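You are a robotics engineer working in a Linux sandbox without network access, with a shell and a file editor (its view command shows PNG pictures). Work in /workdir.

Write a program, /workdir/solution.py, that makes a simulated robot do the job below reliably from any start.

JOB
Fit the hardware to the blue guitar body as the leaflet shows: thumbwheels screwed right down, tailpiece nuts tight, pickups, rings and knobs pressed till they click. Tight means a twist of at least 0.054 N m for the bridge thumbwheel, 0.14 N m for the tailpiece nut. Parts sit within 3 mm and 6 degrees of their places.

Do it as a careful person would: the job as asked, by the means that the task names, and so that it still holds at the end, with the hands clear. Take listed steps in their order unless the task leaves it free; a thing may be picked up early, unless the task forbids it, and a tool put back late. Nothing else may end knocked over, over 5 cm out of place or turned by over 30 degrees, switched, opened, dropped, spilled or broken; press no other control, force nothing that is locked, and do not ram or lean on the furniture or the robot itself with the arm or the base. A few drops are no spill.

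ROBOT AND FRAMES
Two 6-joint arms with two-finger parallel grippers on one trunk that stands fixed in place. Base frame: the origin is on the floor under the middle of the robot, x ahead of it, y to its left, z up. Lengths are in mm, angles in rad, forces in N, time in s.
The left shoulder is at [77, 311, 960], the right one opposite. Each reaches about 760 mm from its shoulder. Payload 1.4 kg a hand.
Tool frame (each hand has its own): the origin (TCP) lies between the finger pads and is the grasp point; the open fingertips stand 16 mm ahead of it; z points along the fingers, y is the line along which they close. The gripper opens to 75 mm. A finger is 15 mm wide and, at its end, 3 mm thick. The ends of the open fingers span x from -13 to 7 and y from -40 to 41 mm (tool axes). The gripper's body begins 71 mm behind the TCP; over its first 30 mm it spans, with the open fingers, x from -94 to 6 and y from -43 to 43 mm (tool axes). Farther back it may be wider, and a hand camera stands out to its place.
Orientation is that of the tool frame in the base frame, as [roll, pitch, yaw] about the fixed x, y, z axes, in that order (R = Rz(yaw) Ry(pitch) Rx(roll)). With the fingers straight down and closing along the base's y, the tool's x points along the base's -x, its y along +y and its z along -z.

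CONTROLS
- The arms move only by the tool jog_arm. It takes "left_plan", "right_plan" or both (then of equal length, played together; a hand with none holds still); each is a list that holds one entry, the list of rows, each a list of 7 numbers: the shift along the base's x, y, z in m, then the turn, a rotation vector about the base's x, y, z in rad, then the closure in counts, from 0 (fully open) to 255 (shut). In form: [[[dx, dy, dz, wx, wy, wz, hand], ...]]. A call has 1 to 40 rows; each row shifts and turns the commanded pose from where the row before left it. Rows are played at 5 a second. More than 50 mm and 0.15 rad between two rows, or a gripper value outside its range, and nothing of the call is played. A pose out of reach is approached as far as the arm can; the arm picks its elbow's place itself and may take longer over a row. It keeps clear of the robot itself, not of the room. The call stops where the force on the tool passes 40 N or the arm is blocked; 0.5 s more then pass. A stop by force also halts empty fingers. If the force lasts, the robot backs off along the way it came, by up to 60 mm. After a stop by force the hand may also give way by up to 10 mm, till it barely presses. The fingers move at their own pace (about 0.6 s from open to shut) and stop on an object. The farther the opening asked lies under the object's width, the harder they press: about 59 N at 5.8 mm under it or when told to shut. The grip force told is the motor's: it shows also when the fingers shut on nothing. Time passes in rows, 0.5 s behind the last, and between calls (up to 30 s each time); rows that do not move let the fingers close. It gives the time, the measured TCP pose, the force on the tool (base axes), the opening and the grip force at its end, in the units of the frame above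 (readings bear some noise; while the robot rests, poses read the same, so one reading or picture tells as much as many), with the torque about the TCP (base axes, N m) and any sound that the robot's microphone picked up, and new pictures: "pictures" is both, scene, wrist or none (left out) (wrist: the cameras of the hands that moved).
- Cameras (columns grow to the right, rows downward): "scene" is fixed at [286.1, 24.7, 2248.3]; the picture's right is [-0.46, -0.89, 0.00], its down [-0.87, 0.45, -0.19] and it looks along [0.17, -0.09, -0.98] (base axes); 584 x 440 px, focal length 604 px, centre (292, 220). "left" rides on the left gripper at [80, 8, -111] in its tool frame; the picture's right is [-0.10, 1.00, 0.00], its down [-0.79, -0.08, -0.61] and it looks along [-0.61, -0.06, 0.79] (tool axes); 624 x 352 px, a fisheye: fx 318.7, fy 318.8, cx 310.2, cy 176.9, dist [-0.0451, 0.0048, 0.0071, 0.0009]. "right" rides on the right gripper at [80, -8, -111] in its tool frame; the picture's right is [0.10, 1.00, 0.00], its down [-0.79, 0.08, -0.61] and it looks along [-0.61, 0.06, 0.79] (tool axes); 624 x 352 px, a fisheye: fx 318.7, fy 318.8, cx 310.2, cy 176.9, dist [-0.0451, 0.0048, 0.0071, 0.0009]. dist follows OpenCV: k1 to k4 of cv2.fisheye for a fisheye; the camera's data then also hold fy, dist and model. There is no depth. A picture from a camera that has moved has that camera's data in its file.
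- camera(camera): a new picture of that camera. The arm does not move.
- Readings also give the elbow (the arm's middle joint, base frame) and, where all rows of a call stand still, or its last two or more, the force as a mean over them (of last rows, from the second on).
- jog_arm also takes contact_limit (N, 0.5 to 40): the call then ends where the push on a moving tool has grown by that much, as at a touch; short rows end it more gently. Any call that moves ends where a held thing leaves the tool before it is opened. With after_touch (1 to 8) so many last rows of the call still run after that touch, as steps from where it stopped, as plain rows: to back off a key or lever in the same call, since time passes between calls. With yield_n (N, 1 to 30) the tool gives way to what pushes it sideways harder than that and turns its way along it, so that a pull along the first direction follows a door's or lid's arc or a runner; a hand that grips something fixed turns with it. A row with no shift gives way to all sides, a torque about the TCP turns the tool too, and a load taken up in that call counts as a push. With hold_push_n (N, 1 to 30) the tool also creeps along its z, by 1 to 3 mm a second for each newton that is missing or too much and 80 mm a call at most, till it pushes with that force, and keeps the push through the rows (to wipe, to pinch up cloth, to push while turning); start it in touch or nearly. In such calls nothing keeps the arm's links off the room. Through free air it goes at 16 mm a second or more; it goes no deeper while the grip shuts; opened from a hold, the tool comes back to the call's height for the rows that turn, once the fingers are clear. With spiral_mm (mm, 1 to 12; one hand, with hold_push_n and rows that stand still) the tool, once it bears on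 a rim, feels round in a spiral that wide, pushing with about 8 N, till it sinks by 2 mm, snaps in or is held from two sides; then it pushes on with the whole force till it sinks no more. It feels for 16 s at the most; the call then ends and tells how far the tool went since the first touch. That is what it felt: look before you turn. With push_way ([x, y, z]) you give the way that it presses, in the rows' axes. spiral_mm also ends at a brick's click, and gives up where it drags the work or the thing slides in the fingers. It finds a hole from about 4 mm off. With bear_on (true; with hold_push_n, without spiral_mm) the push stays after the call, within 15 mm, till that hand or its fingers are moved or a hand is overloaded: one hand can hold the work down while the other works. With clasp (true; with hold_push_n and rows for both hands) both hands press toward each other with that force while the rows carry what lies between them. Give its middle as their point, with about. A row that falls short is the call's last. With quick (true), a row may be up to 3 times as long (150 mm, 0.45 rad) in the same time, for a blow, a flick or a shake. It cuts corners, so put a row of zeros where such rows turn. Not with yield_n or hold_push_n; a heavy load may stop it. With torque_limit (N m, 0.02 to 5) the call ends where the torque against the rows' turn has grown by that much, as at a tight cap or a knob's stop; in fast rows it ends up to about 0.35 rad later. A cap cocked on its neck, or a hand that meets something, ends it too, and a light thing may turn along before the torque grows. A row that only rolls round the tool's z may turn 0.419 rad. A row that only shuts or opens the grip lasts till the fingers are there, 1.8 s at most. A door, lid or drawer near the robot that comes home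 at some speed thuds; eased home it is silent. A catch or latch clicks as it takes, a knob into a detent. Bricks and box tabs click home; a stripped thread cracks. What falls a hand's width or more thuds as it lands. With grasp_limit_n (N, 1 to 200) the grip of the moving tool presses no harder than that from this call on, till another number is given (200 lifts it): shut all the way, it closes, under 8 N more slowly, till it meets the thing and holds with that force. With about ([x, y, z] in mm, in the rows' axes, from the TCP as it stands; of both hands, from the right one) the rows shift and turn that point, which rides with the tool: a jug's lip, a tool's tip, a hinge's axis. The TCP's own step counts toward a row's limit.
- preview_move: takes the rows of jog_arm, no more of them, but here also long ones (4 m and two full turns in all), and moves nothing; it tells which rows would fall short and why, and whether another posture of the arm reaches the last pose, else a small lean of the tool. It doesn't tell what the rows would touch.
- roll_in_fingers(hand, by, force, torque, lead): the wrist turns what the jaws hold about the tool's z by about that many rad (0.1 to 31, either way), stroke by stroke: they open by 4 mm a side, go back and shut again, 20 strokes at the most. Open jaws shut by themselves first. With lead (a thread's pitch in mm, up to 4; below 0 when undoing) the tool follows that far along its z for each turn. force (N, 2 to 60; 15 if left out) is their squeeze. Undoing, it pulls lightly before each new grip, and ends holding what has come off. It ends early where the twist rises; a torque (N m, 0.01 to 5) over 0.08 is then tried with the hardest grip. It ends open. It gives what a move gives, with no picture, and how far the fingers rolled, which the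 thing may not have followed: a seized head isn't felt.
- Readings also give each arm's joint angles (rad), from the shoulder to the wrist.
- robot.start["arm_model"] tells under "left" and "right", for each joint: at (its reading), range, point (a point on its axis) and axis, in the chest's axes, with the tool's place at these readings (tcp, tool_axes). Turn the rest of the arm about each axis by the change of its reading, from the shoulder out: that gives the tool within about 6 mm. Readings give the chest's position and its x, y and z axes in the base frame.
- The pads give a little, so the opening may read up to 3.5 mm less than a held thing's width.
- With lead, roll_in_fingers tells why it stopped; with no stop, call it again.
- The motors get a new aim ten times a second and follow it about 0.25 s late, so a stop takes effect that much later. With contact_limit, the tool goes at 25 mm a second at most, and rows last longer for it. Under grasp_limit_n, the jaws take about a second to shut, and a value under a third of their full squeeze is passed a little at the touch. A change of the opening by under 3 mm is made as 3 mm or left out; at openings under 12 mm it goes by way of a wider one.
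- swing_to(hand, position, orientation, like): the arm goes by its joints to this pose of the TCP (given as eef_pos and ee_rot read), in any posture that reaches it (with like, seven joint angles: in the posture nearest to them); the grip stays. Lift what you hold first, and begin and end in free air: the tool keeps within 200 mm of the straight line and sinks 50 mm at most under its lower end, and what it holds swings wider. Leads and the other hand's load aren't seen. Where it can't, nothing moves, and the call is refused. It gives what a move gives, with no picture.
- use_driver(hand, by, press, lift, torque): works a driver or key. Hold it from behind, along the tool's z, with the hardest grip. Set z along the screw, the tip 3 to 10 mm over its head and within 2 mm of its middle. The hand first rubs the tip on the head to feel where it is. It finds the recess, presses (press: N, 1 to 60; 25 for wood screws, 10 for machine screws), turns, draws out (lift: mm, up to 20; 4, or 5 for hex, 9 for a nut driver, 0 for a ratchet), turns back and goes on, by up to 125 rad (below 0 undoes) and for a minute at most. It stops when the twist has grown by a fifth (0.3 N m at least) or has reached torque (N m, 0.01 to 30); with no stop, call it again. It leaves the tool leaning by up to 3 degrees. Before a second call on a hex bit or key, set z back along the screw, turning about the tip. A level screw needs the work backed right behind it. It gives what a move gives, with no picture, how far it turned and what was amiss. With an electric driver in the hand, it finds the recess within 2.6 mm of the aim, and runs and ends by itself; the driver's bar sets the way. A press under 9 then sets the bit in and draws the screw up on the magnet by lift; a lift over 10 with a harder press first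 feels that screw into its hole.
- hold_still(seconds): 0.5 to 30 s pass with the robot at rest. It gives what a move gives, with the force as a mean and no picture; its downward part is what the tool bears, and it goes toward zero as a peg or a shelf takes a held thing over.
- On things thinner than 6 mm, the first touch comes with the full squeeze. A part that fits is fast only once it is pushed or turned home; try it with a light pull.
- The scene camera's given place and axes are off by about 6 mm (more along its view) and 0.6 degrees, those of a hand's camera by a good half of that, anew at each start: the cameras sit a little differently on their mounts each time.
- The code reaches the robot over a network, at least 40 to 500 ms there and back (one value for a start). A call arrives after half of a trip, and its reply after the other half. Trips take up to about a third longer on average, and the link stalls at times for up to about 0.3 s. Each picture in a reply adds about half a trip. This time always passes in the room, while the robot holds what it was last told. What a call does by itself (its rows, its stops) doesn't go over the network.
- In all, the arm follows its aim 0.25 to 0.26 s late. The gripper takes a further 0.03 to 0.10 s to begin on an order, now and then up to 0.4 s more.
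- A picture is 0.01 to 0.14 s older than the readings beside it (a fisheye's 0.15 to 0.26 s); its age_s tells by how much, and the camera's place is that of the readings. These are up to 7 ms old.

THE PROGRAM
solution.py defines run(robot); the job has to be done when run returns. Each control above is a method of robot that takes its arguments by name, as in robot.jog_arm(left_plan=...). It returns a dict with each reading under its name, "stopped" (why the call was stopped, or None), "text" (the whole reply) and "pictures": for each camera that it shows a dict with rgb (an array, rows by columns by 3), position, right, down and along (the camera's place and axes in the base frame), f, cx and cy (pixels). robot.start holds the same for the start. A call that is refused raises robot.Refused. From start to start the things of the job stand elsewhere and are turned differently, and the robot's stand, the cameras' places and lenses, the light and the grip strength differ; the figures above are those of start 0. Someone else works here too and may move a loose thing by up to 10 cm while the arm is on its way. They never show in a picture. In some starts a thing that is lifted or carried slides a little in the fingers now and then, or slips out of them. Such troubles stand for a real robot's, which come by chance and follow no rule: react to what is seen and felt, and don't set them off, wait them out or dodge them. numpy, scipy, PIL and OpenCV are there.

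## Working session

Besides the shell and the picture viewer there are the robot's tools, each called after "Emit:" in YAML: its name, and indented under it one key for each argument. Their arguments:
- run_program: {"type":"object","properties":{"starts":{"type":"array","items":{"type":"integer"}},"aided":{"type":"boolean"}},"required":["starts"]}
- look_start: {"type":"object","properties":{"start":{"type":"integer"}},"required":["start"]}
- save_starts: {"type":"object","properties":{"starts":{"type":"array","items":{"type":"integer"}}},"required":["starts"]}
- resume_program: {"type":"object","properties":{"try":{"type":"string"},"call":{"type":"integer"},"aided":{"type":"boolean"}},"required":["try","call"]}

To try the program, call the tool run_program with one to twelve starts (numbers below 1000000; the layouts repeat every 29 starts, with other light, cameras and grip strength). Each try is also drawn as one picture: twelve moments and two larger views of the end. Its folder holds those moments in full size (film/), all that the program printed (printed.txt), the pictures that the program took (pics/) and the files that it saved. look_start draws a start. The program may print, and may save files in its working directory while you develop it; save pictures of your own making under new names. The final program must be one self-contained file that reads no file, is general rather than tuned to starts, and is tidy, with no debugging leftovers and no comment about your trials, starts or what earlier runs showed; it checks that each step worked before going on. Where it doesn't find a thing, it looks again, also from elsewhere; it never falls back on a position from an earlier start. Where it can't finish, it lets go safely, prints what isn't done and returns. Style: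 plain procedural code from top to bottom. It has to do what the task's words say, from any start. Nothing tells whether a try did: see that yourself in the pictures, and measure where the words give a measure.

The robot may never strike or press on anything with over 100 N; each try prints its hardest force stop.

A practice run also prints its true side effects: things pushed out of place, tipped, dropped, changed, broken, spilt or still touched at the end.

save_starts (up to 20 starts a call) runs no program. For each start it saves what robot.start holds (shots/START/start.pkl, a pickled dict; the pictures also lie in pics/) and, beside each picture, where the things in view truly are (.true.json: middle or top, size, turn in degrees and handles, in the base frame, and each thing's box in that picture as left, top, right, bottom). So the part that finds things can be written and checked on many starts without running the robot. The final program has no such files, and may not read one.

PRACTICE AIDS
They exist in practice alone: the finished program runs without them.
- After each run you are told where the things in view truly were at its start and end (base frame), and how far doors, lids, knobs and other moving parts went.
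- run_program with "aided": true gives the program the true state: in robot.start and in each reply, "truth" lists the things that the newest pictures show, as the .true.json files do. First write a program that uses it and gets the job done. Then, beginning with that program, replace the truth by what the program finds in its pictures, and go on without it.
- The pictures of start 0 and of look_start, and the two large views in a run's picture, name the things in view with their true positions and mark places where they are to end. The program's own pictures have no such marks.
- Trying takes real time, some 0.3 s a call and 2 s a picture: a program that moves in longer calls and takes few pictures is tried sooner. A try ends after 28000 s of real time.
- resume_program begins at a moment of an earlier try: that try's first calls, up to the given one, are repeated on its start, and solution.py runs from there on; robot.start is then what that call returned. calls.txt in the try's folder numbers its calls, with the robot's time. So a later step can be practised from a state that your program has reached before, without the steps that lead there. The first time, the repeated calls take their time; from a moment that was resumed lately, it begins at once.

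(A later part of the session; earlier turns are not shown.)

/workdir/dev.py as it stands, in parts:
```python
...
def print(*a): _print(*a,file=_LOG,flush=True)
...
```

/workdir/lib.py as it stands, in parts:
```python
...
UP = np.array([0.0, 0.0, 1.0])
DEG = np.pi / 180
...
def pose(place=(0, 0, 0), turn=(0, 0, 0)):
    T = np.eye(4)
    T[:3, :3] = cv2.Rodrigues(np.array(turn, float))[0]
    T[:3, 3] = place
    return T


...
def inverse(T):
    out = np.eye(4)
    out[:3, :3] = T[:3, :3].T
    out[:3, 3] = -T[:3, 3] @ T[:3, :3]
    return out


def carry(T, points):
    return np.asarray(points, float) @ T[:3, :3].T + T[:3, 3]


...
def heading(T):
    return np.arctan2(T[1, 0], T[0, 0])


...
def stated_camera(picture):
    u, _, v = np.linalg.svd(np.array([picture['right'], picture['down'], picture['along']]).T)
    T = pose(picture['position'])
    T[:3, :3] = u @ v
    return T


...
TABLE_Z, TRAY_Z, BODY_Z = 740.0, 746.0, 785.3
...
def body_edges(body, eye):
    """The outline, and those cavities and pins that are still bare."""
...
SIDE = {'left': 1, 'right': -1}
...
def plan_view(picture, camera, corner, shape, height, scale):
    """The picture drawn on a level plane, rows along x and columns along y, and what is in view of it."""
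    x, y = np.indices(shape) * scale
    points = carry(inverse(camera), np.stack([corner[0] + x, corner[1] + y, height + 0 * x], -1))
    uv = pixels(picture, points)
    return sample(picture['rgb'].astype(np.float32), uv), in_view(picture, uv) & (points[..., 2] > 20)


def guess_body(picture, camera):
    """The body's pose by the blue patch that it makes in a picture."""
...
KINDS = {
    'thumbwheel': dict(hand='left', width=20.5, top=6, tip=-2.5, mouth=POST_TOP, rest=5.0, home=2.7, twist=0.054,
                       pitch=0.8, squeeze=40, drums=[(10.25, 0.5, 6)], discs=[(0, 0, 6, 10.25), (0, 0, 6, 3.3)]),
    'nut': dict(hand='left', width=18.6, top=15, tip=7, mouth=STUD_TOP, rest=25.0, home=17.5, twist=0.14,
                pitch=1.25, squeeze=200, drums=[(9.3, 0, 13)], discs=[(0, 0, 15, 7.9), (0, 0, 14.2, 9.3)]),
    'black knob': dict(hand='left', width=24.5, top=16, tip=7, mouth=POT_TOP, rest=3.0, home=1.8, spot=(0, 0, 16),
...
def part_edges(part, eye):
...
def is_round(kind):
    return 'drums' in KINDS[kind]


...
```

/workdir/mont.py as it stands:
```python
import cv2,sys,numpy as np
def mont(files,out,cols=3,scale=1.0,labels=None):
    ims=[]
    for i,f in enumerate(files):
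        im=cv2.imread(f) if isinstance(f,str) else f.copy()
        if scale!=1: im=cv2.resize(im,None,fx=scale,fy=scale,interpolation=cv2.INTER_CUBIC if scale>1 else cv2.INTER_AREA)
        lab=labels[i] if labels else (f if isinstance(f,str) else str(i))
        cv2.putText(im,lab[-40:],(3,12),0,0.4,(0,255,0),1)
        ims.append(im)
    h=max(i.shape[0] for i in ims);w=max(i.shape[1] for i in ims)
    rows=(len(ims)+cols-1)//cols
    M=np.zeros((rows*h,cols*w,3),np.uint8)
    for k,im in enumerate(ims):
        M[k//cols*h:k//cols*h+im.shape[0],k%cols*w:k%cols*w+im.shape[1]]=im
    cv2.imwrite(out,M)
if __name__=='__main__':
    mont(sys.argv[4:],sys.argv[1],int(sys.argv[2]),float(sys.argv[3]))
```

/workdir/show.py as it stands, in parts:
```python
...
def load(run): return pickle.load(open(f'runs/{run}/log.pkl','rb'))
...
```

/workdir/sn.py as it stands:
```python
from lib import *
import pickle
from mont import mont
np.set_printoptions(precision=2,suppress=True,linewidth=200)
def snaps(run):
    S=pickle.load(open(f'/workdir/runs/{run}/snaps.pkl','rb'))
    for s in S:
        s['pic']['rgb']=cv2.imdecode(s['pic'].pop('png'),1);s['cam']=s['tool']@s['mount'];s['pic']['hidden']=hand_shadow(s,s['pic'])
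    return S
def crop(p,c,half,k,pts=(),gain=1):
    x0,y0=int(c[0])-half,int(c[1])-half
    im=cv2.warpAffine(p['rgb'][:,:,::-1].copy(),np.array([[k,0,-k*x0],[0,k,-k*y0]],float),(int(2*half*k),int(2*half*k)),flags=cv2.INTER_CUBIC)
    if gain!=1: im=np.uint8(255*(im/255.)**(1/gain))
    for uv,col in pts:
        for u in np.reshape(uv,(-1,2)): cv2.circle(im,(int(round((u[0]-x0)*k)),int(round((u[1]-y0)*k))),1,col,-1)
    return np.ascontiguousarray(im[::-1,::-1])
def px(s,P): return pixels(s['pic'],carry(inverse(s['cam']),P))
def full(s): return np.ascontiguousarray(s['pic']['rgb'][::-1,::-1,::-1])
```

```bash
cd /workdir && cat > t3.py <<'E'
from lib import *
import pickle,json,glob
from mont import mont
np.set_printoptions(precision=1,suppress=True)
ims=[]
for s in range(29):
    st=pickle.load(open(f'shots/{s}/start.pkl','rb'))
    p=st['pictures']['scene'];g=guess_body(p,stated_camera(p))
    T=json.load(open(glob.glob(f'shots/{s}/pics/*scene.true.json')[0]))['things']
    b=[t for t in T if 'guitar body' in t['name']]
    print(s,g[:2,3],round(heading(g)/DEG),[(x['centre'],x['yaw']) for x in b],len(T))
mont(['runs/022_start27/pics/000_scene.png','runs/022_start27/pics/019_scene.png','runs/022_start27/pics/020_left.png','runs/022_start27/pics/022_left.png'],'v/a.png',2,1)
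E
python3 t3.py
```

```text
0 [668. -52.] 0 [] 16
1 [604.  80.] 0 [([610.0, 50.0, 777.0], -90.0)] 16
2 [636.  28.] 0 [] 16
3 [640.  56.] 0 [] 16
4 [652.  48.] 0 [] 16
5 [604.  92.] 0 [] 16
6 [656.   0.] 0 [] 16
7 [596.   0.] 0 [] 16
8 [ 620. -112.] 0 [] 16
9 [592. -16.] 0 [] 16
10 [652. -40.] 0 [] 16
11 [664.  48.] 0 [] 16
12 [612.  32.] 0 [] 16
13 [652. -56.] 0 [] 16
14 [612. -40.] 0 [] 16
15 [596.  12.] 0 [] 16
16 [560.  32.] -180 [] 16
17 [608. -40.] 0 [] 16
18 [624. -56.] 0 [] 16
19 [584. -60.] 0 [] 16
20 [604.  48.] 0 [] 16
21 [604.  20.] 0 [] 16
22 [616.  64.] 0 [] 16
23 [676. -80.] 0 [] 16
24 [660.  56.] 0 [] 16
25 [664. -68.] 0 [] 16
26 [608.  32.] 0 [] 16
27 [560. -16.] 0 [] 16
28 [596. -84.] 0 [] 16
```

View /workdir/v/a.png

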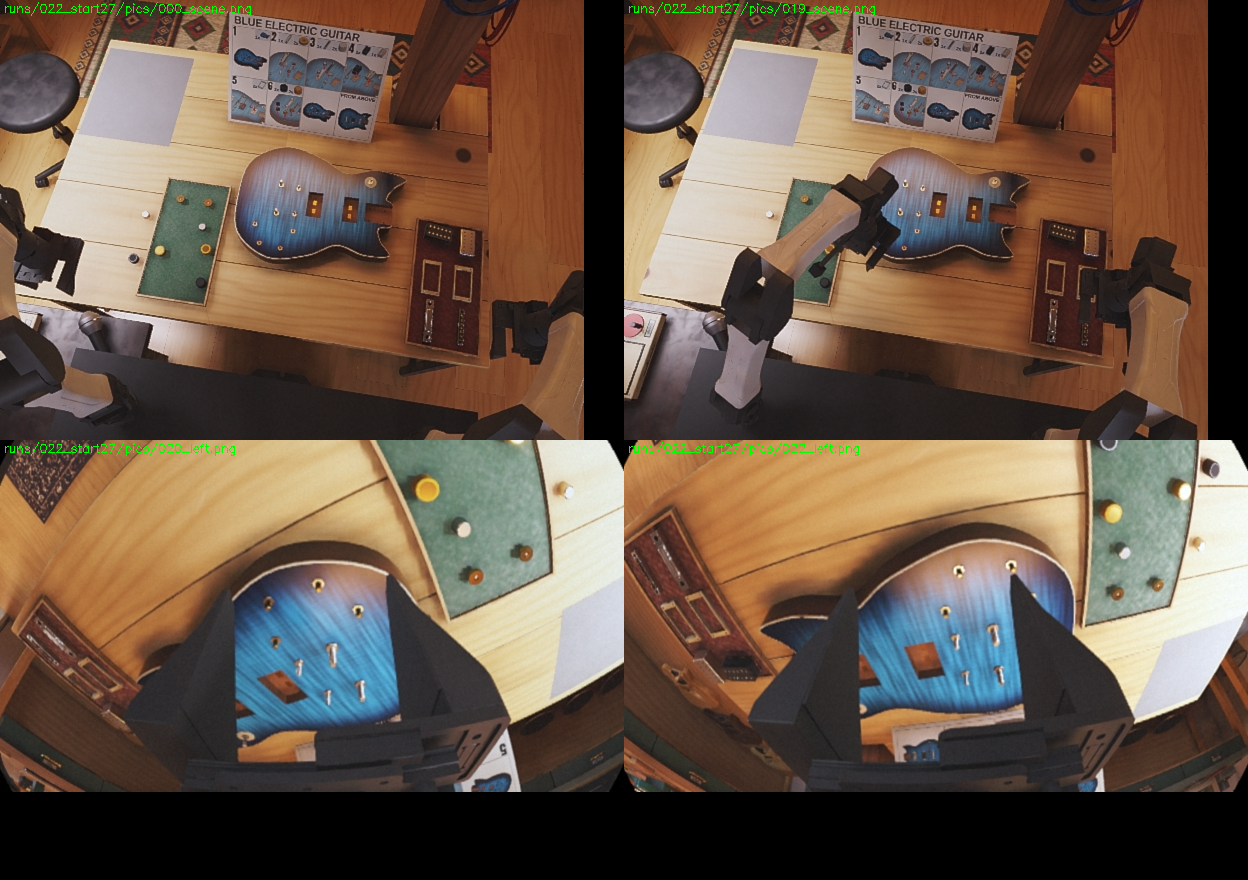

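```bash
cd /workdir && cat > t4.py <<'E'
from sn import *
import sys,glob
ims=[];lab=[]
hand=sys.argv[1]
for run in sys.argv[2:]:
    S=[s for s in snaps(run) if s['tag']=='over' and s['hand']==hand][:4]
    for s in S:
        sd=SIDE[hand];y0=s['y0']
        corner=(260,y0+(200 if sd>0 else -560))
        im,seen=plan_view(s['pic'],s['cam'],corner,(460,360),758,1.0)
        im=np.uint8(np.clip(im,0,255)*seen[...,None])[::-1,::-1,::-1]
        ims.append(np.ascontiguousarray(im));lab.append('%s %d %.2f'%(run,s['view'],s['share']))
mont(ims,'v/a.png',4,1,lab)
E
python3 t4.py left 022_start16 022_start7 022_start24
```

```text
(no output)
```

View /workdir/v/a.png

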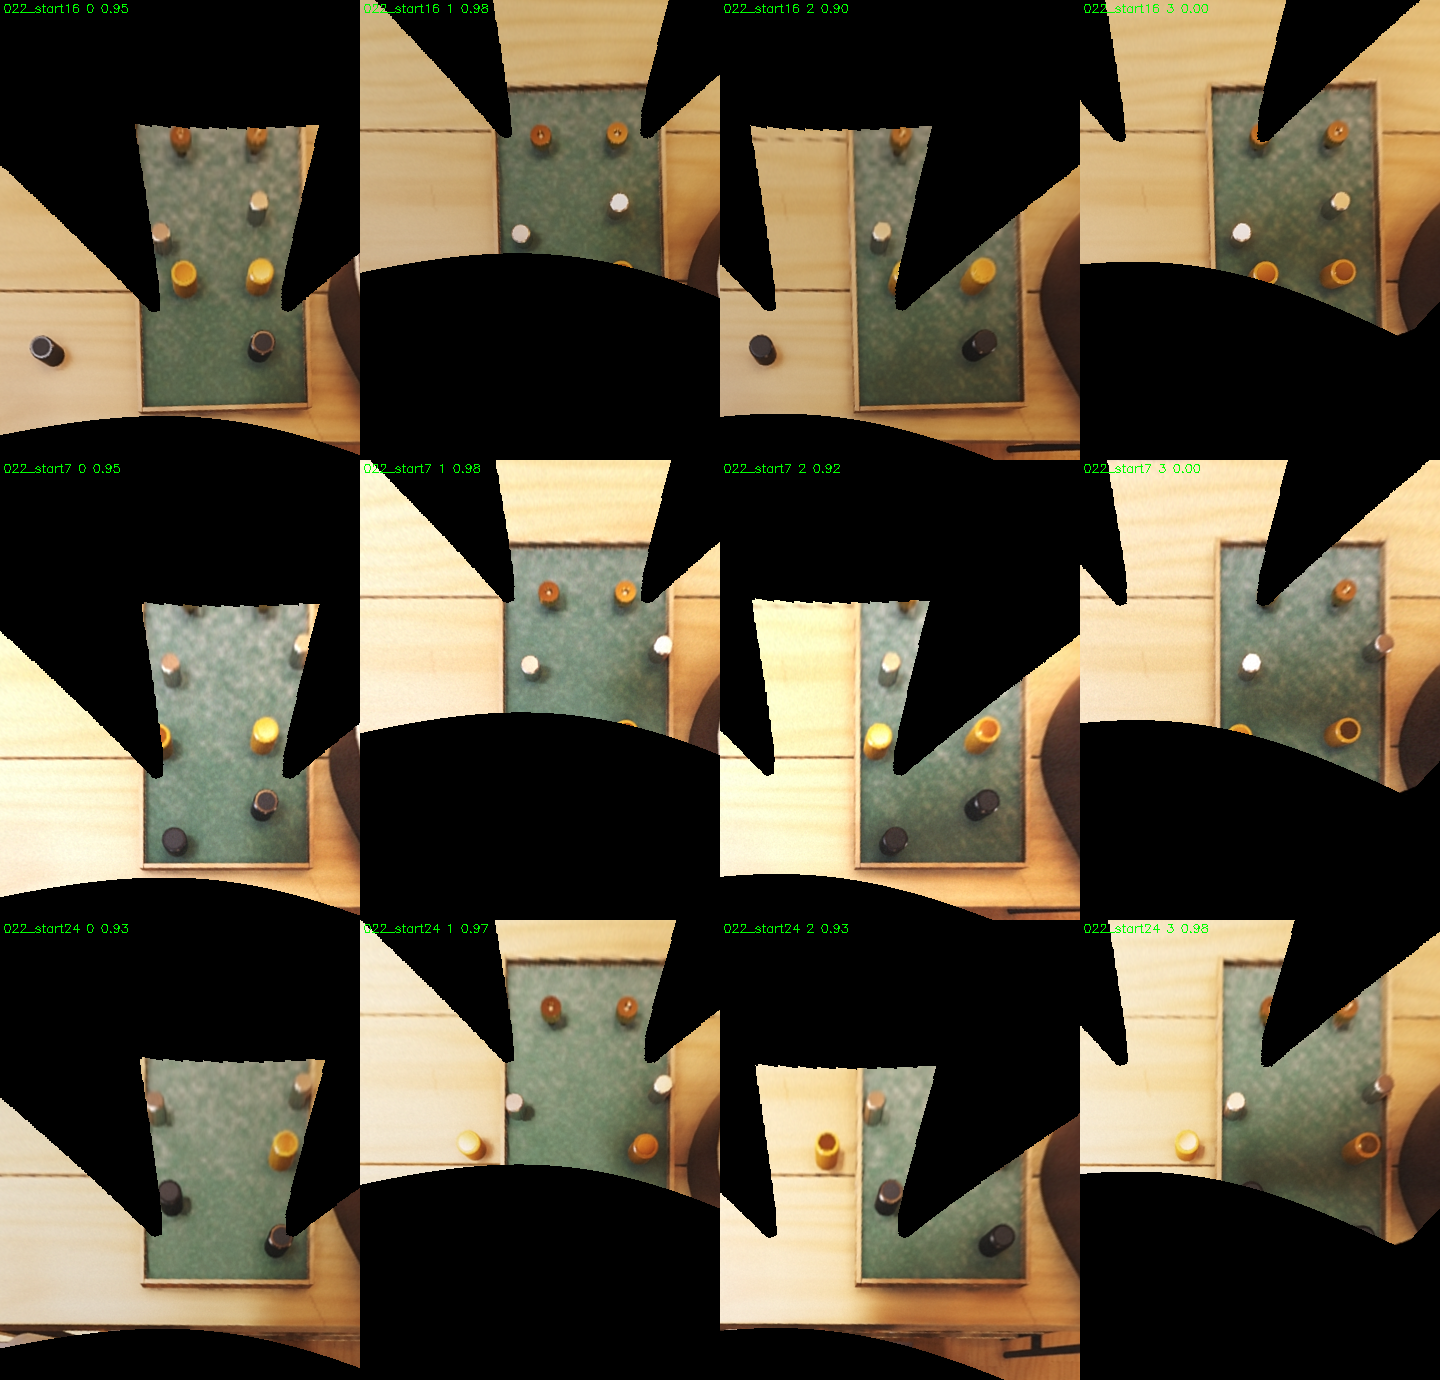

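```bash
cd /workdir && python3 t4.py right 022_start16 022_start7 022_start12
```

```text
(no output)
```

View /workdir/v/a.png

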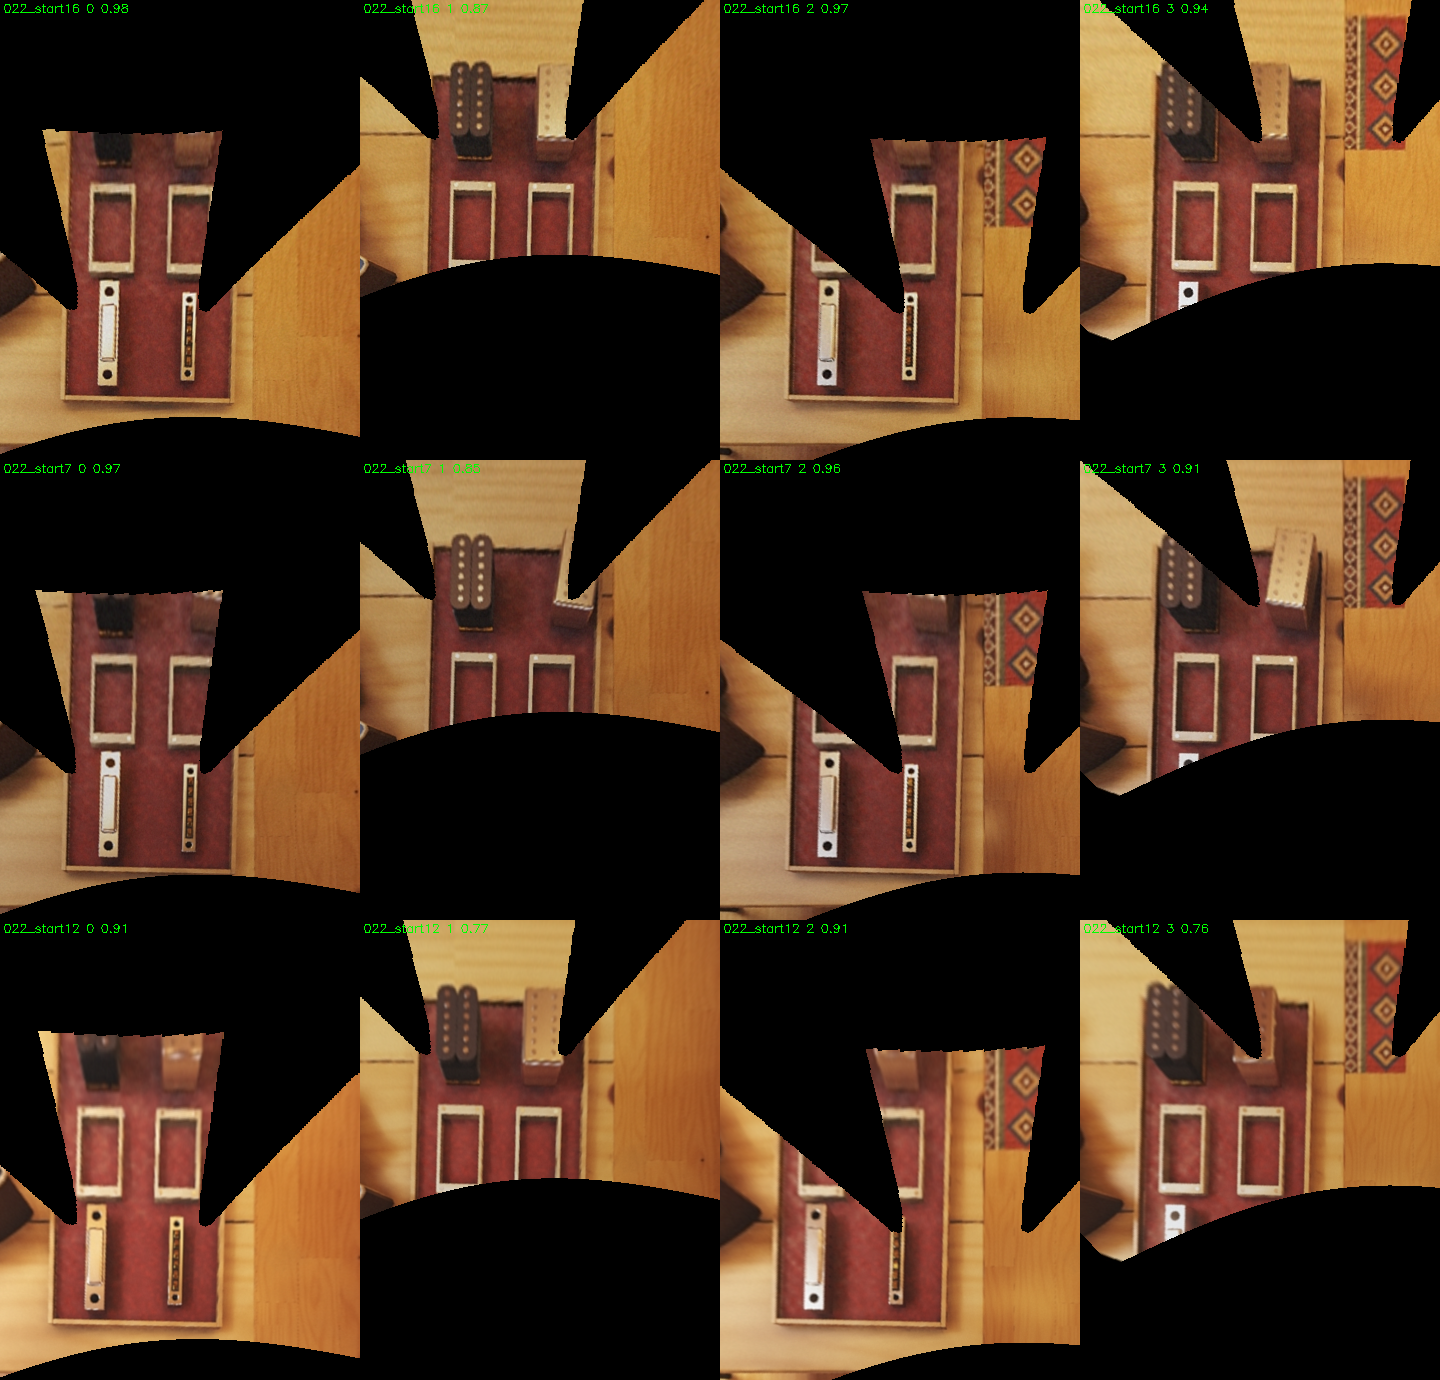

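```bash
cd /workdir && cat > det.py <<'E'
from sn import *
import json,glob,time
def match_shape(picture, camera, rows, height, corner, shape, scale, yaws, count):
    """The best poses for a flat edge model on a level plane, by how well its edges line up with the picture's."""
    image, seen = plan_view(picture, camera, corner, shape, height, scale)
    slope_x, slope_y = np.gradient(cv2.GaussianBlur(image, (0, 0), 0.7), axis=(0, 1))
    lines = np.sum((slope_x + 1j * slope_y) ** 2, 2) / (np.sum(slope_x ** 2 + slope_y ** 2, 2) + SOFT) * seen
    maps = np.float32([lines.real, lines.imag, seen])
    half = int(np.linalg.norm(rows[:, :2], axis=1).max() / scale) + 2
    best, best_yaw = np.zeros(shape, np.float32), np.zeros(shape)
    for yaw in yaws:
        x, y = np.int32(carry(pose(turn=yaw * UP), rows[:, :3])[:, :2].T / scale + half + 0.5)
        across = 2 * (np.arctan2(rows[:, 7], rows[:, 6]) + yaw)
        sums = []
        for values, weights in zip(maps, (np.cos(across), np.sin(across), 1)):
            kernel = np.zeros((2 * half + 1,) * 2, np.float32)
            np.add.at(kernel, (x, y), weights)
            sums.append(cv2.filter2D(values, -1, kernel, borderType=cv2.BORDER_CONSTANT))
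        score = (sums[0] + sums[1]) / np.maximum(sums[2], 0.75 * len(rows))
        best, best_yaw = np.maximum(best, score), np.where(score > best, yaw, best_yaw)
    peaks = np.argwhere((best > 0) & (best == cv2.dilate(best, np.ones((11, 11)))))
    peaks = sorted(peaks, key=lambda peak: -best[tuple(peak)])[:count]
    return [(best[tuple(peak)], pose((*(corner + scale * peak), height), best_yaw[tuple(peak)] * UP)) for peak in peaks]
SOFT=100
if __name__=='__main__':
    rows=body_edges(dict(covered=[]),np.array([0,0,1000.]));rows=rows[rows[:,2]==0]
    for s in range(29):
        st=pickle.load(open(f'shots/{s}/start.pkl','rb'))
        p=st['pictures']['scene'];t=time.time()
        g=match_shape(p,stated_camera(p),rows,BODY_Z,np.array([100.,-600.]),(300,400),3.0,np.arange(-180,180,2)*DEG,3)
        print(s,[(round(float(a),2),T[:2,3],round(heading(T)/DEG)) for a,T in g],round(time.time()-t,1))
E
python3 det.py
```

```text
0 [(0.87, array([667., -48.]), 0), (0.31, array([ 667., -114.]), -180), (0.3, array([601.,  45.]), -112)] 3.2
1 [(0.71, array([604.,  78.]), 0), (0.27, array([598.,  39.]), 2), (0.27, array([610.,   6.]), -180)] 3.2
2 [(0.75, array([646.,  27.]), 0), (0.28, array([652.,  66.]), 0), (0.28, array([634.,  66.]), 6)] 2.8
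3 [(0.62, array([643.,  51.]), 0), (0.29, array([709.,  54.]), 40), (0.29, array([631., 216.]), -174)] 3.1
4 [(0.82, array([655.,  57.]), 0), (0.34, array([643.,  24.]), 2), (0.3, array([589., 150.]), -112)] 2.8
5 [(0.88, array([607.,  90.]), 0), (0.35, array([601., 129.]), 4), (0.3, array([586., 258.]), -164)] 3.2
6 [(0.87, array([667.,   6.]), 0), (0.31, array([607., 102.]), -116), (0.27, array([730.,  99.]), 116)] 3.0
7 [(0.8, array([607.,   6.]), 0), (0.32, array([610., -63.]), -180), (0.3, array([469., 450.]), -180)] 3.2
8 [(0.82, array([ 619., -105.]), 0), (0.26, array([946., -21.]), -2), (0.24, array([937., -45.]), 174)] 2.9
9 [(0.66, array([592., -18.]), 2), (0.32, array([595., -84.]), -180), (0.3, array([631., 147.]), 152)] 3.0
10 [(0.76, array([658., -27.]), 0), (0.28, array([517., 435.]), -180), (0.28, array([652.,   9.]), 4)] 3.0
11 [(0.85, array([667.,  48.]), 0), (0.37, array([658., 108.]), 0), (0.32, array([673., 219.]), 174)] 2.8
12 [(0.89, array([619.,  30.]), 0), (0.32, array([556., 129.]), -114), (0.31, array([613., 207.]), -178)] 3.0
13 [(0.8, array([670., -48.]), -2), (0.31, array([ 667., -114.]), -180), (0.25, array([730.,  51.]), 116)] 2.8
14 [(0.85, array([622., -42.]), 0), (0.29, array([559.,  51.]), -116), (0.28, array([ 622., -111.]), -180)] 2.8
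15 [(0.85, array([604.,  15.]), 0), (0.3, array([604., -57.]), -180), (0.3, array([454., 456.]), -180)] 2.8
16 [(0.8, array([616.,   9.]), 0), (0.31, array([616., -60.]), -180), (0.26, array([601., 162.]), -176)] 2.7
17 [(0.81, array([607., -24.]), 0), (0.29, array([598.,  36.]), 0), (0.28, array([595., -63.]), 2)] 2.9
18 [(0.79, array([625., -57.]), 0), (0.29, array([613., -18.]), 4), (0.28, array([679.,  -9.]), 46)] 2.8
19 [(0.74, array([595., -51.]), 0), (0.26, array([ 598., -120.]), -180), (0.24, array([532.,  42.]), -112)] 2.9
20 [(0.82, array([613.,  48.]), 0), (0.37, array([601.,  87.]), 4), (0.31, array([547., 144.]), -114)] 2.9
21 [(0.69, array([607.,  21.]), 0), (0.3, array([541., 114.]), -112), (0.27, array([637., 192.]), 160)] 3.1
22 [(0.75, array([619.,  60.]), 0), (0.33, array([598., 222.]), -166), (0.32, array([676., 156.]), 116)] 3.0
23 [(0.8, array([676., -75.]), 0), (0.29, array([715.,  96.]), 156), (0.27, array([736.,  30.]), 120)] 3.0
24 [(0.88, array([664.,  57.]), 0), (0.3, array([601., 156.]), -114), (0.28, array([664., 228.]), 178)] 3.0
25 [(0.78, array([667., -69.]), 0), (0.3, array([667., 105.]), -180), (0.3, array([523., 456.]), 178)] 2.9
26 [(0.8, array([625.,  33.]), 0), (0.31, array([613.,  69.]), 4), (0.28, array([622., -39.]), -180)] 2.9
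27 [(0.71, array([613., -30.]), 0), (0.27, array([616., -99.]), -180), (0.27, array([550.,  63.]), -112)] 2.8
28 [(0.81, array([604., -81.]), 0), (0.26, array([664.,  39.]), 108), (0.26, array([562.,  72.]), -152)] 3.0
```

```bash
cd /workdir && nproc && for r in runs/009* runs/021* runs/022*; do python3 - <<E
from sn import *
try:
    S=[s for s in snaps("${r#runs/}") if s['tag']=='over']
    print("$r",len(S),sorted(set(S[0])-{'tag','hand','pic','tool','mount','width','body','time','part','held','cam'}) if S else '', sum(bool(s.get('truth')) for s in S))
except Exception as e: print("$r",e)
E
done; python3 - <<'E'
import json,glob
for s in range(29):
    T=json.load(open(glob.glob(f'/workdir/shots/{s}/pics/*scene.true.json')[0]))['things']
    b=[t for t in T if t['name']=='saddle bridge'][0]['centre']
    print(s,b[:2],' '.join('%s(%d,%d,%d,%d)'%(t['name'].split()[0][0]+t['name'].split()[-1][0],t['centre'][0]-b[0],t['centre'][1]-b[1],t['foot_top_z'][0]-740,t['yaw']) for t in T if 'pickup' in t['name'] and 'ring' not in t['name']), ' '.join('%s(%d,%d,%d)'%(t['name'].split()[0][0]+t['name'].split()[-1][0],t['centre'][0]-b[0],t['centre'][1]-b[1]-375,t['foot_top_z'][0]-740) for t in T if t['name'].split()[-1] in('nut','knob','thumbwheel')))
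E
```

```text
2
runs/009_start0 8 ['truth'] 8
runs/009_start12 8 ['truth'] 8
runs/009_start20 8 ['truth'] 8
runs/009_start24 8 ['truth'] 8
runs/009_start3 8 ['truth'] 8
runs/009_start9 8 ['truth'] 8
runs/021_start0 10 ['truth'] 10
runs/021_start24 8 ['truth'] 8
runs/021_start3 8 ['truth'] 8
runs/021_start9 10 ['truth'] 10
runs/022_start12 10 ['gauge', 'share', 'truth', 'view', 'y0'] 10
runs/022_start15 14 ['gauge', 'share', 'truth', 'view', 'y0'] 14
runs/022_start16 14 ['gauge', 'share', 'truth', 'view', 'y0'] 14
runs/022_start23 11 ['gauge', 'share', 'truth', 'view', 'y0'] 11
runs/022_start24 15 ['gauge', 'share', 'truth', 'view', 'y0'] 15
runs/022_start27 17 ['gauge', 'share', 'truth', 'view', 'y0'] 17
runs/022_start3 15 ['gauge', 'share', 'truth', 'view', 'y0'] 15
runs/022_start7 10 ['gauge', 'share', 'truth', 'view', 'y0'] 10
0 [436.0, -425.0] sp(216,-4,6,-91) bp(217,76,6,-91) bt(197,376,13) tn(150,394,6) gk(-2,454,0) bk(-53,399,6) bt(197,300,13) tn(153,299,6) gk(29,292,6) bk(-11,279,6)
1 [359.0, -339.0] sp(227,-6,6,-177) bp(216,79,6,-90) bt(224,390,13) tn(156,418,6) gk(155,470,0) bk(27,478,0) bt(224,314,13) tn(154,314,6) gk(78,280,6) bk(4,308,6)
2 [384.0, -336.0] sp(216,-4,6,-91) bp(198,77,6,-173) bt(188,387,13) tn(122,410,6) gk(75,380,6) bk(99,479,0) bt(188,311,13) tn(147,295,6) gk(71,294,6) bk(-22,311,6)
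3 [452.0, -333.0] sp(216,-1,6,-90) bp(216,79,6,-90) bt(181,384,13) tn(45,475,0) gk(21,405,6) bk(-13,465,0) bt(181,308,13) tn(117,294,6) gk(58,318,6) bk(-69,302,6)
4 [405.0, -319.0] sp(216,-8,6,-92) bp(219,72,6,-92) bt(228,370,13) tn(117,370,6) gk(132,444,0) bk(-4,376,6) bt(228,294,13) tn(131,274,6) gk(84,285,6) bk(-3,290,6)
5 [385.0, -286.0] sp(216,3,6,-89) bp(214,83,6,-89) bt(198,387,13) tn(154,396,6) gk(47,470,0) bk(-38,479,0) bt(198,311,13) tn(119,282,6) gk(63,291,6) bk(-12,311,6)
6 [416.0, -381.0] sp(216,-1,6,-90) bp(216,79,6,-90) bt(217,382,13) tn(158,462,0) gk(105,465,0) bk(-30,474,0) bt(217,306,13) tn(147,306,6) gk(61,273,6) bk(7,306,6)
7 [367.0, -383.0] sp(222,-25,6,81) bp(218,75,6,-92) bt(216,384,13) tn(143,402,6) gk(70,414,6) bk(-31,398,6) bt(216,308,13) tn(162,271,6) gk(76,308,6) bk(6,308,6)
8 [374.0, -472.0] sp(216,1,6,-90) bp(216,81,6,-90) bt(209,373,13) tn(115,383,6) gk(69,373,6) bk(10,465,0) bt(209,297,13) tn(171,273,6) gk(69,297,6) bk(8,278,6)
9 [369.0, -382.0] sp(216,-1,6,-90) bp(217,79,6,-90) bt(214,383,13) tn(166,472,0) gk(95,466,0) bk(40,465,0) bt(214,307,13) tn(178,310,6) gk(74,307,6) bk(-20,306,6)
10 [445.0, -435.0] sp(216,6,6,-89) bp(207,98,6,-65) bt(188,386,13) tn(107,468,0) gk(59,465,0) bk(-59,468,0) bt(188,310,13) tn(91,295,6) gk(48,310,6) bk(-42,288,6)
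11 [425.0, -328.0] sp(216,0,6,-90) bp(216,80,6,-90) bt(208,379,13) tn(171,462,0) gk(68,379,6) bk(-31,406,6) bt(208,303,13) tn(109,276,6) gk(68,303,6) bk(-4,294,6)
12 [381.0, -319.0] sp(216,-5,6,-91) bp(217,75,6,-91) bt(202,370,13) tn(165,396,6) gk(60,402,6) bk(-47,382,6) bt(202,294,13) tn(152,264,6) gk(65,276,6) bk(-8,294,6)
13 [426.0, -428.0] sp(216,-7,6,-92) bp(224,58,6,68) bt(207,379,13) tn(114,370,6) gk(45,469,0) bk(-42,409,6) bt(207,303,13) tn(159,311,6) gk(69,285,6) bk(-3,303,6)
14 [375.0, -436.0] sp(215,7,6,-88) bp(213,87,6,-88) bt(208,387,13) tn(104,386,6) gk(68,387,6) bk(-27,401,6) bt(208,311,13) tn(154,274,6) gk(68,311,6) bk(-2,311,6)
15 [373.0, -376.0] sp(216,3,6,-89) bp(219,106,6,-92) bt(210,377,13) tn(138,397,6) gk(53,373,6) bk(-36,442,0) bt(210,301,13) tn(140,301,6) gk(21,296,6) bk(-21,300,6)
16 [378.0, -383.0] sp(216,-3,6,-91) bp(217,77,6,-91) bt(195,392,13) tn(97,411,6) gk(55,387,6) bk(-15,531,0) bt(198,316,13) tn(128,314,6) gk(58,311,6) bk(-12,309,6)
17 [375.0, -428.0] sp(228,23,6,94) bp(216,80,6,-90) bt(208,379,13) tn(155,465,0) gk(61,459,0) bk(-18,392,6) bt(208,303,13) tn(154,316,6) gk(68,303,6) bk(-25,280,6)
18 [391.0, -432.0] sp(216,-2,6,-91) bp(217,78,6,-91) pt(104,39,0,-91) bt(192,383,13) tn(122,383,6) gk(95,460,0) bk(-38,390,6) bt(192,307,13) tn(114,319,6) gk(59,291,6) bk(-18,307,6)
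19 [391.0, -432.0] sp(207,19,6,-101) bp(213,89,6,-88) bt(192,383,13) tn(100,369,6) gk(-18,463,0) bk(-41,411,6) bt(192,307,13) tn(139,330,6) gk(52,307,6) bk(-4,305,6)
20 [382.0, -330.0] sp(216,0,6,-90) bp(216,80,6,-90) bt(201,381,13) tn(94,461,0) gk(36,461,0) bk(7,414,6) bt(201,305,13) tn(152,300,6) gk(74,275,6) bk(-47,301,6)
21 [398.0, -390.0] sp(216,7,6,-88) bp(214,87,6,-88) pt(102,43,0,-88) bt(185,391,13) tn(85,413,6) gk(45,391,6) bk(-4,424,6) bt(185,315,13) tn(148,318,6) gk(23,317,6) bk(-28,284,6)
22 [393.0, -333.0] sp(216,5,6,-89) bp(223,92,6,51) pt(102,42,0,-89) bt(175,424,13) tn(135,425,6) gk(70,409,6) bk(-35,410,6) bt(180,348,13) tn(137,310,6) gk(62,317,6) bk(-60,299,6)
23 [421.0, -483.0] sp(227,6,6,102) bp(218,74,6,-92) bt(212,384,13) tn(158,468,0) gk(64,401,6) bk(2,384,6) bt(212,308,13) tn(122,273,6) gk(47,281,6) bk(2,308,6)
24 [439.0, -326.0] sp(216,-2,6,-90) bp(209,67,6,83) bt(194,377,13) tn(98,412,6) gk(61,460,0) bk(7,397,6) bt(194,301,13) tn(116,265,6) gk(55,283,6) bk(-36,287,6)
25 [431.0, -434.0] sp(216,7,6,-88) bp(214,87,6,-88) bt(202,385,13) tn(151,370,6) gk(118,476,0) bk(-22,457,0) bt(202,309,13) tn(132,309,6) gk(90,284,6) bk(-8,309,6)
26 [389.0, -323.0] sp(226,-13,6,73) bp(216,79,6,-90) bt(194,374,13) tn(151,396,6) gk(-47,453,0) bk(-20,396,6) bt(194,298,13) tn(137,283,6) gk(59,279,6) bk(-16,298,6)
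27 [356.0, -430.0] sp(216,-9,6,-92) bp(232,65,6,-8) bt(227,381,13) tn(170,464,0) gk(76,398,6) bk(47,463,0) bt(227,305,13) tn(157,305,6) gk(98,282,6) bk(10,276,6)
28 [374.0, -486.0] sp(216,5,6,-88) bp(219,75,6,8) bt(209,387,13) tn(168,467,0) gk(135,385,6) bk(33,459,0) bt(209,311,13) tn(155,282,6) gk(69,311,6) bk(16,303,6)
```

```bash
cd /workdir && cat > d1.py <<'E'
from det import *
import det
TN={'thumbwheel':'bridge thumbwheel','nut':'tailpiece nut','gold knob':'gold volume knob','black knob':'black tone knob','tailpiece':'stop tailpiece','bridge':'saddle bridge','ring':'pickup ring','black pickup':'black bridge pickup','silver pickup':'silver neck pickup'}
NT={v:k for k,v in TN.items()}
def data(pats):
    out=[]
    for pat in pats:
      for r in sorted(glob.glob('runs/'+pat)):
        run=r[5:]
        if run=='022_start27': continue
        S=[s for s in snaps(run) if s['tag']=='over']
        for s in S:
            if not s.get('truth'): continue
            if 'gauge' not in s:
                b=[t for t in s['truth'] if t['name']=='blue guitar body']
                if not b: continue
                b=b[0];s['gauge']=s['body']@inverse(pose((b['centre'][0]+.1,b['centre'][1]+1.4,BODY_Z),(b['yaw']+90)*DEG*UP));s['y0']=s['body'][1,3];s['view']=-1
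            s['parts']=[(NT[t['name']],np.r_[carry(s['gauge'],t['centre'])[:2],t['foot_top_z'][0]],(t['yaw']+90)*DEG) for t in s['truth'] if t['name'] in NT]
            s['run']=run;out.append(s)
    return out
if __name__=='__main__':
    D=data(['022*','021*']);R=[]
    for n,s in enumerate(D):
        sd=SIDE[s['hand']];corner=np.array((280.,s['y0']+(200 if sd>0 else -560)))
        for kind,K in KINDS.items():
            if K['hand']!=s['hand']: continue
            rows=part_edges(dict(kind=kind),np.array([0.1,0,1000.]));top=rows[:,2].max();rows=rows[(rows[:,2]>top-2)&(abs(rows[:,5])<0.1)]
            foot=753 if kind=='thumbwheel' else 746
            g=match_shape(s['pic'],s['cam'],rows,foot+rows[:,2].mean(),corner,(440,360),1.0,[0] if is_round(kind) else np.arange(-90,90,3)*DEG,5)
            for sc,T in g:
                near=min([(np.linalg.norm(p[:2]-T[:2,3]),k) for k,p,y in s['parts']] or [(99,'')])
                R.append(dict(n=n,kind=kind,sc=sc,T=T,d=near[0],true=near[1] if near[0]<7 else None,foot=foot))
    pickle.dump(R,open('d1.pkl','wb'))
    for kind in KINDS:
        print(kind)
        for t in set(r['true'] for r in R if r['kind']==kind):
            x=[r['sc'] for r in R if r['kind']==kind and r['true']==t];print('    ',t,len(x),np.percentile(x,[0,10,50,90,100]))
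E
time python3 d1.py
```

```text
thumbwheel
     None 91 [0.11 0.16 0.32 0.48 0.73]
     black knob 30 [0.3  0.37 0.41 0.51 0.52]
     gold knob 47 [0.27 0.33 0.45 0.52 0.56]
     thumbwheel 42 [0.32 0.43 0.58 0.73 0.8 ]
     nut 40 [0.24 0.31 0.4  0.48 0.5 ]
nut
     None 92 [0.18 0.23 0.44 0.57 0.92]
     black knob 23 [0.41 0.47 0.64 0.87 0.9 ]
     gold knob 47 [0.35 0.44 0.72 0.92 0.94]
     thumbwheel 36 [0.35 0.5  0.6  0.72 0.79]
     nut 52 [0.4  0.47 0.75 0.89 0.92]
black knob
     None 116 [0.17 0.25 0.41 0.55 0.86]
     black knob 39 [0.46 0.52 0.6  0.71 0.83]
     gold knob 66 [0.33 0.56 0.89 0.93 0.96]
     thumbwheel 20 [0.36 0.4  0.46 0.51 0.6 ]
     nut 9 [0.33 0.35 0.37 0.46 0.5 ]
gold knob
     None 85 [0.11 0.19 0.32 0.53 0.8 ]
     black knob 37 [0.36 0.47 0.59 0.7  0.85]
     gold knob 64 [0.26 0.54 0.74 0.89 0.93]
     thumbwheel 30 [0.35 0.43 0.49 0.61 0.71]
     nut 34 [0.26 0.34 0.46 0.5  0.53]
tailpiece
     None 254 [0.   0.16 0.48 0.57 0.94]
     tailpiece 30 [0.51 0.55 0.91 0.95 0.95]
     bridge 1 [0.41 0.41 0.41 0.41 0.41]
bridge
     None 247 [0.   0.16 0.48 0.58 0.94]
     tailpiece 18 [0.4  0.44 0.5  0.58 0.65]
     bridge 20 [0.42 0.57 0.91 0.95 0.96]
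ring
     None 237 [0.   0.14 0.72 0.92 0.97]
     ring 48 [0.73 0.8  0.94 0.96 0.97]
black pickup
     None 252 [0.   0.1  0.29 0.49 0.69]
     ring 1 [0.31 0.31 0.31 0.31 0.31]
     black pickup 12 [0.5  0.55 0.65 0.72 0.75]
     silver pickup 9 [0.37 0.42 0.51 0.6  0.6 ]
     bridge 1 [0.26 0.26 0.26 0.26 0.26]
silver pickup
     None 255 [0.   0.09 0.27 0.49 0.69]
     black pickup 12 [0.52 0.57 0.66 0.72 0.76]
     silver pickup 8 [0.38 0.44 0.52 0.6  0.61]
real	6m36.101s
user	6m35.767s
sys	0m0.366s
```

```bash
cd /workdir && cat > d2.py <<'E'
from d1 import *
D=data(['022*','021*']);R=pickle.load(open('d1.pkl','rb'))
for r in R:
    s=D[r['n']]
    if r['true'] is None:
        st=int(s['run'].split('start')[1]);T=json.load(open(glob.glob(f'shots/{st}/pics/*scene.true.json')[0]))['things']
        P=[(NT[t['name']],carry(s['gauge'],t['centre'])) for t in T if t['name'] in NT]+[(k,p) for o in D if o['run']==s['run'] and o['hand']==s['hand'] for k,p,y in o['parts']]
        near=min([(np.linalg.norm(p[:2]-r['T'][:2,3]),k) for k,p in P])
        if near[0]<8: r['true']=near[1];r['d']=near[0]
pickle.dump(R,open('d2.pkl','wb'))
for kind in KINDS:
    print(kind)
    for t in (None,kind):
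        x=[r['sc'] for r in R if r['kind']==kind and r['true']==t];print('    ',t,len(x),np.percentile(x,[0,10,50,90,99,100]))
ims=[];lab=[]
for kind in KINDS:
    L=sorted([r for r in R if r['kind']==kind and r['true'] is None],key=lambda r:-r['sc'])[:5]+sorted([r for r in R if r['kind']==kind and r['true']==kind],key=lambda r:r['sc'])[:5]
    for r in L:
        s=D[r['n']];h=30 if is_round(kind) else 60
        im,seen=plan_view(s['pic'],s['cam'],r['T'][:2,3]-h,(140,140),r['T'][2,3],h/70)
        ims.append(np.ascontiguousarray(np.uint8(np.clip(im,0,255)*(0.5+0.5*seen[...,None]))[::-1,::-1,::-1]));lab.append('%s %d %.2f'%(kind[:7],r['n'],r['sc']))
mont(ims,'v/a.png',10,1,lab)
E
python3 d2.py
```

```text
thumbwheel
     None 75 [0.11 0.16 0.3  0.42 0.53 0.54]
     thumbwheel 48 [0.32 0.4  0.57 0.73 0.79 0.8 ]
nut
     None 82 [0.18 0.22 0.43 0.56 0.79 0.92]
     nut 54 [0.4  0.46 0.73 0.89 0.91 0.92]
black knob
     None 107 [0.17 0.24 0.4  0.52 0.69 0.7 ]
     black knob 40 [0.46 0.52 0.6  0.71 0.81 0.83]
gold knob
     None 77 [0.11 0.19 0.32 0.45 0.71 0.79]
     gold knob 65 [0.26 0.54 0.74 0.89 0.92 0.93]
tailpiece
     None 248 [0.   0.15 0.48 0.57 0.62 0.71]
     tailpiece 35 [0.5  0.53 0.91 0.95 0.95 0.95]
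bridge
     None 232 [0.   0.14 0.48 0.57 0.84 0.94]
     bridge 30 [0.42 0.43 0.91 0.94 0.96 0.96]
ring
     None 206 [0.   0.13 0.71 0.81 0.96 0.97]
     ring 79 [0.63 0.77 0.93 0.96 0.97 0.97]
black pickup
     None 244 [0.   0.09 0.28 0.48 0.57 0.65]
     black pickup 16 [0.48 0.5  0.61 0.71 0.74 0.75]
silver pickup
     None 243 [0.   0.09 0.27 0.48 0.58 0.64]
     silver pickup 14 [0.25 0.39 0.51 0.58 0.61 0.61]
```

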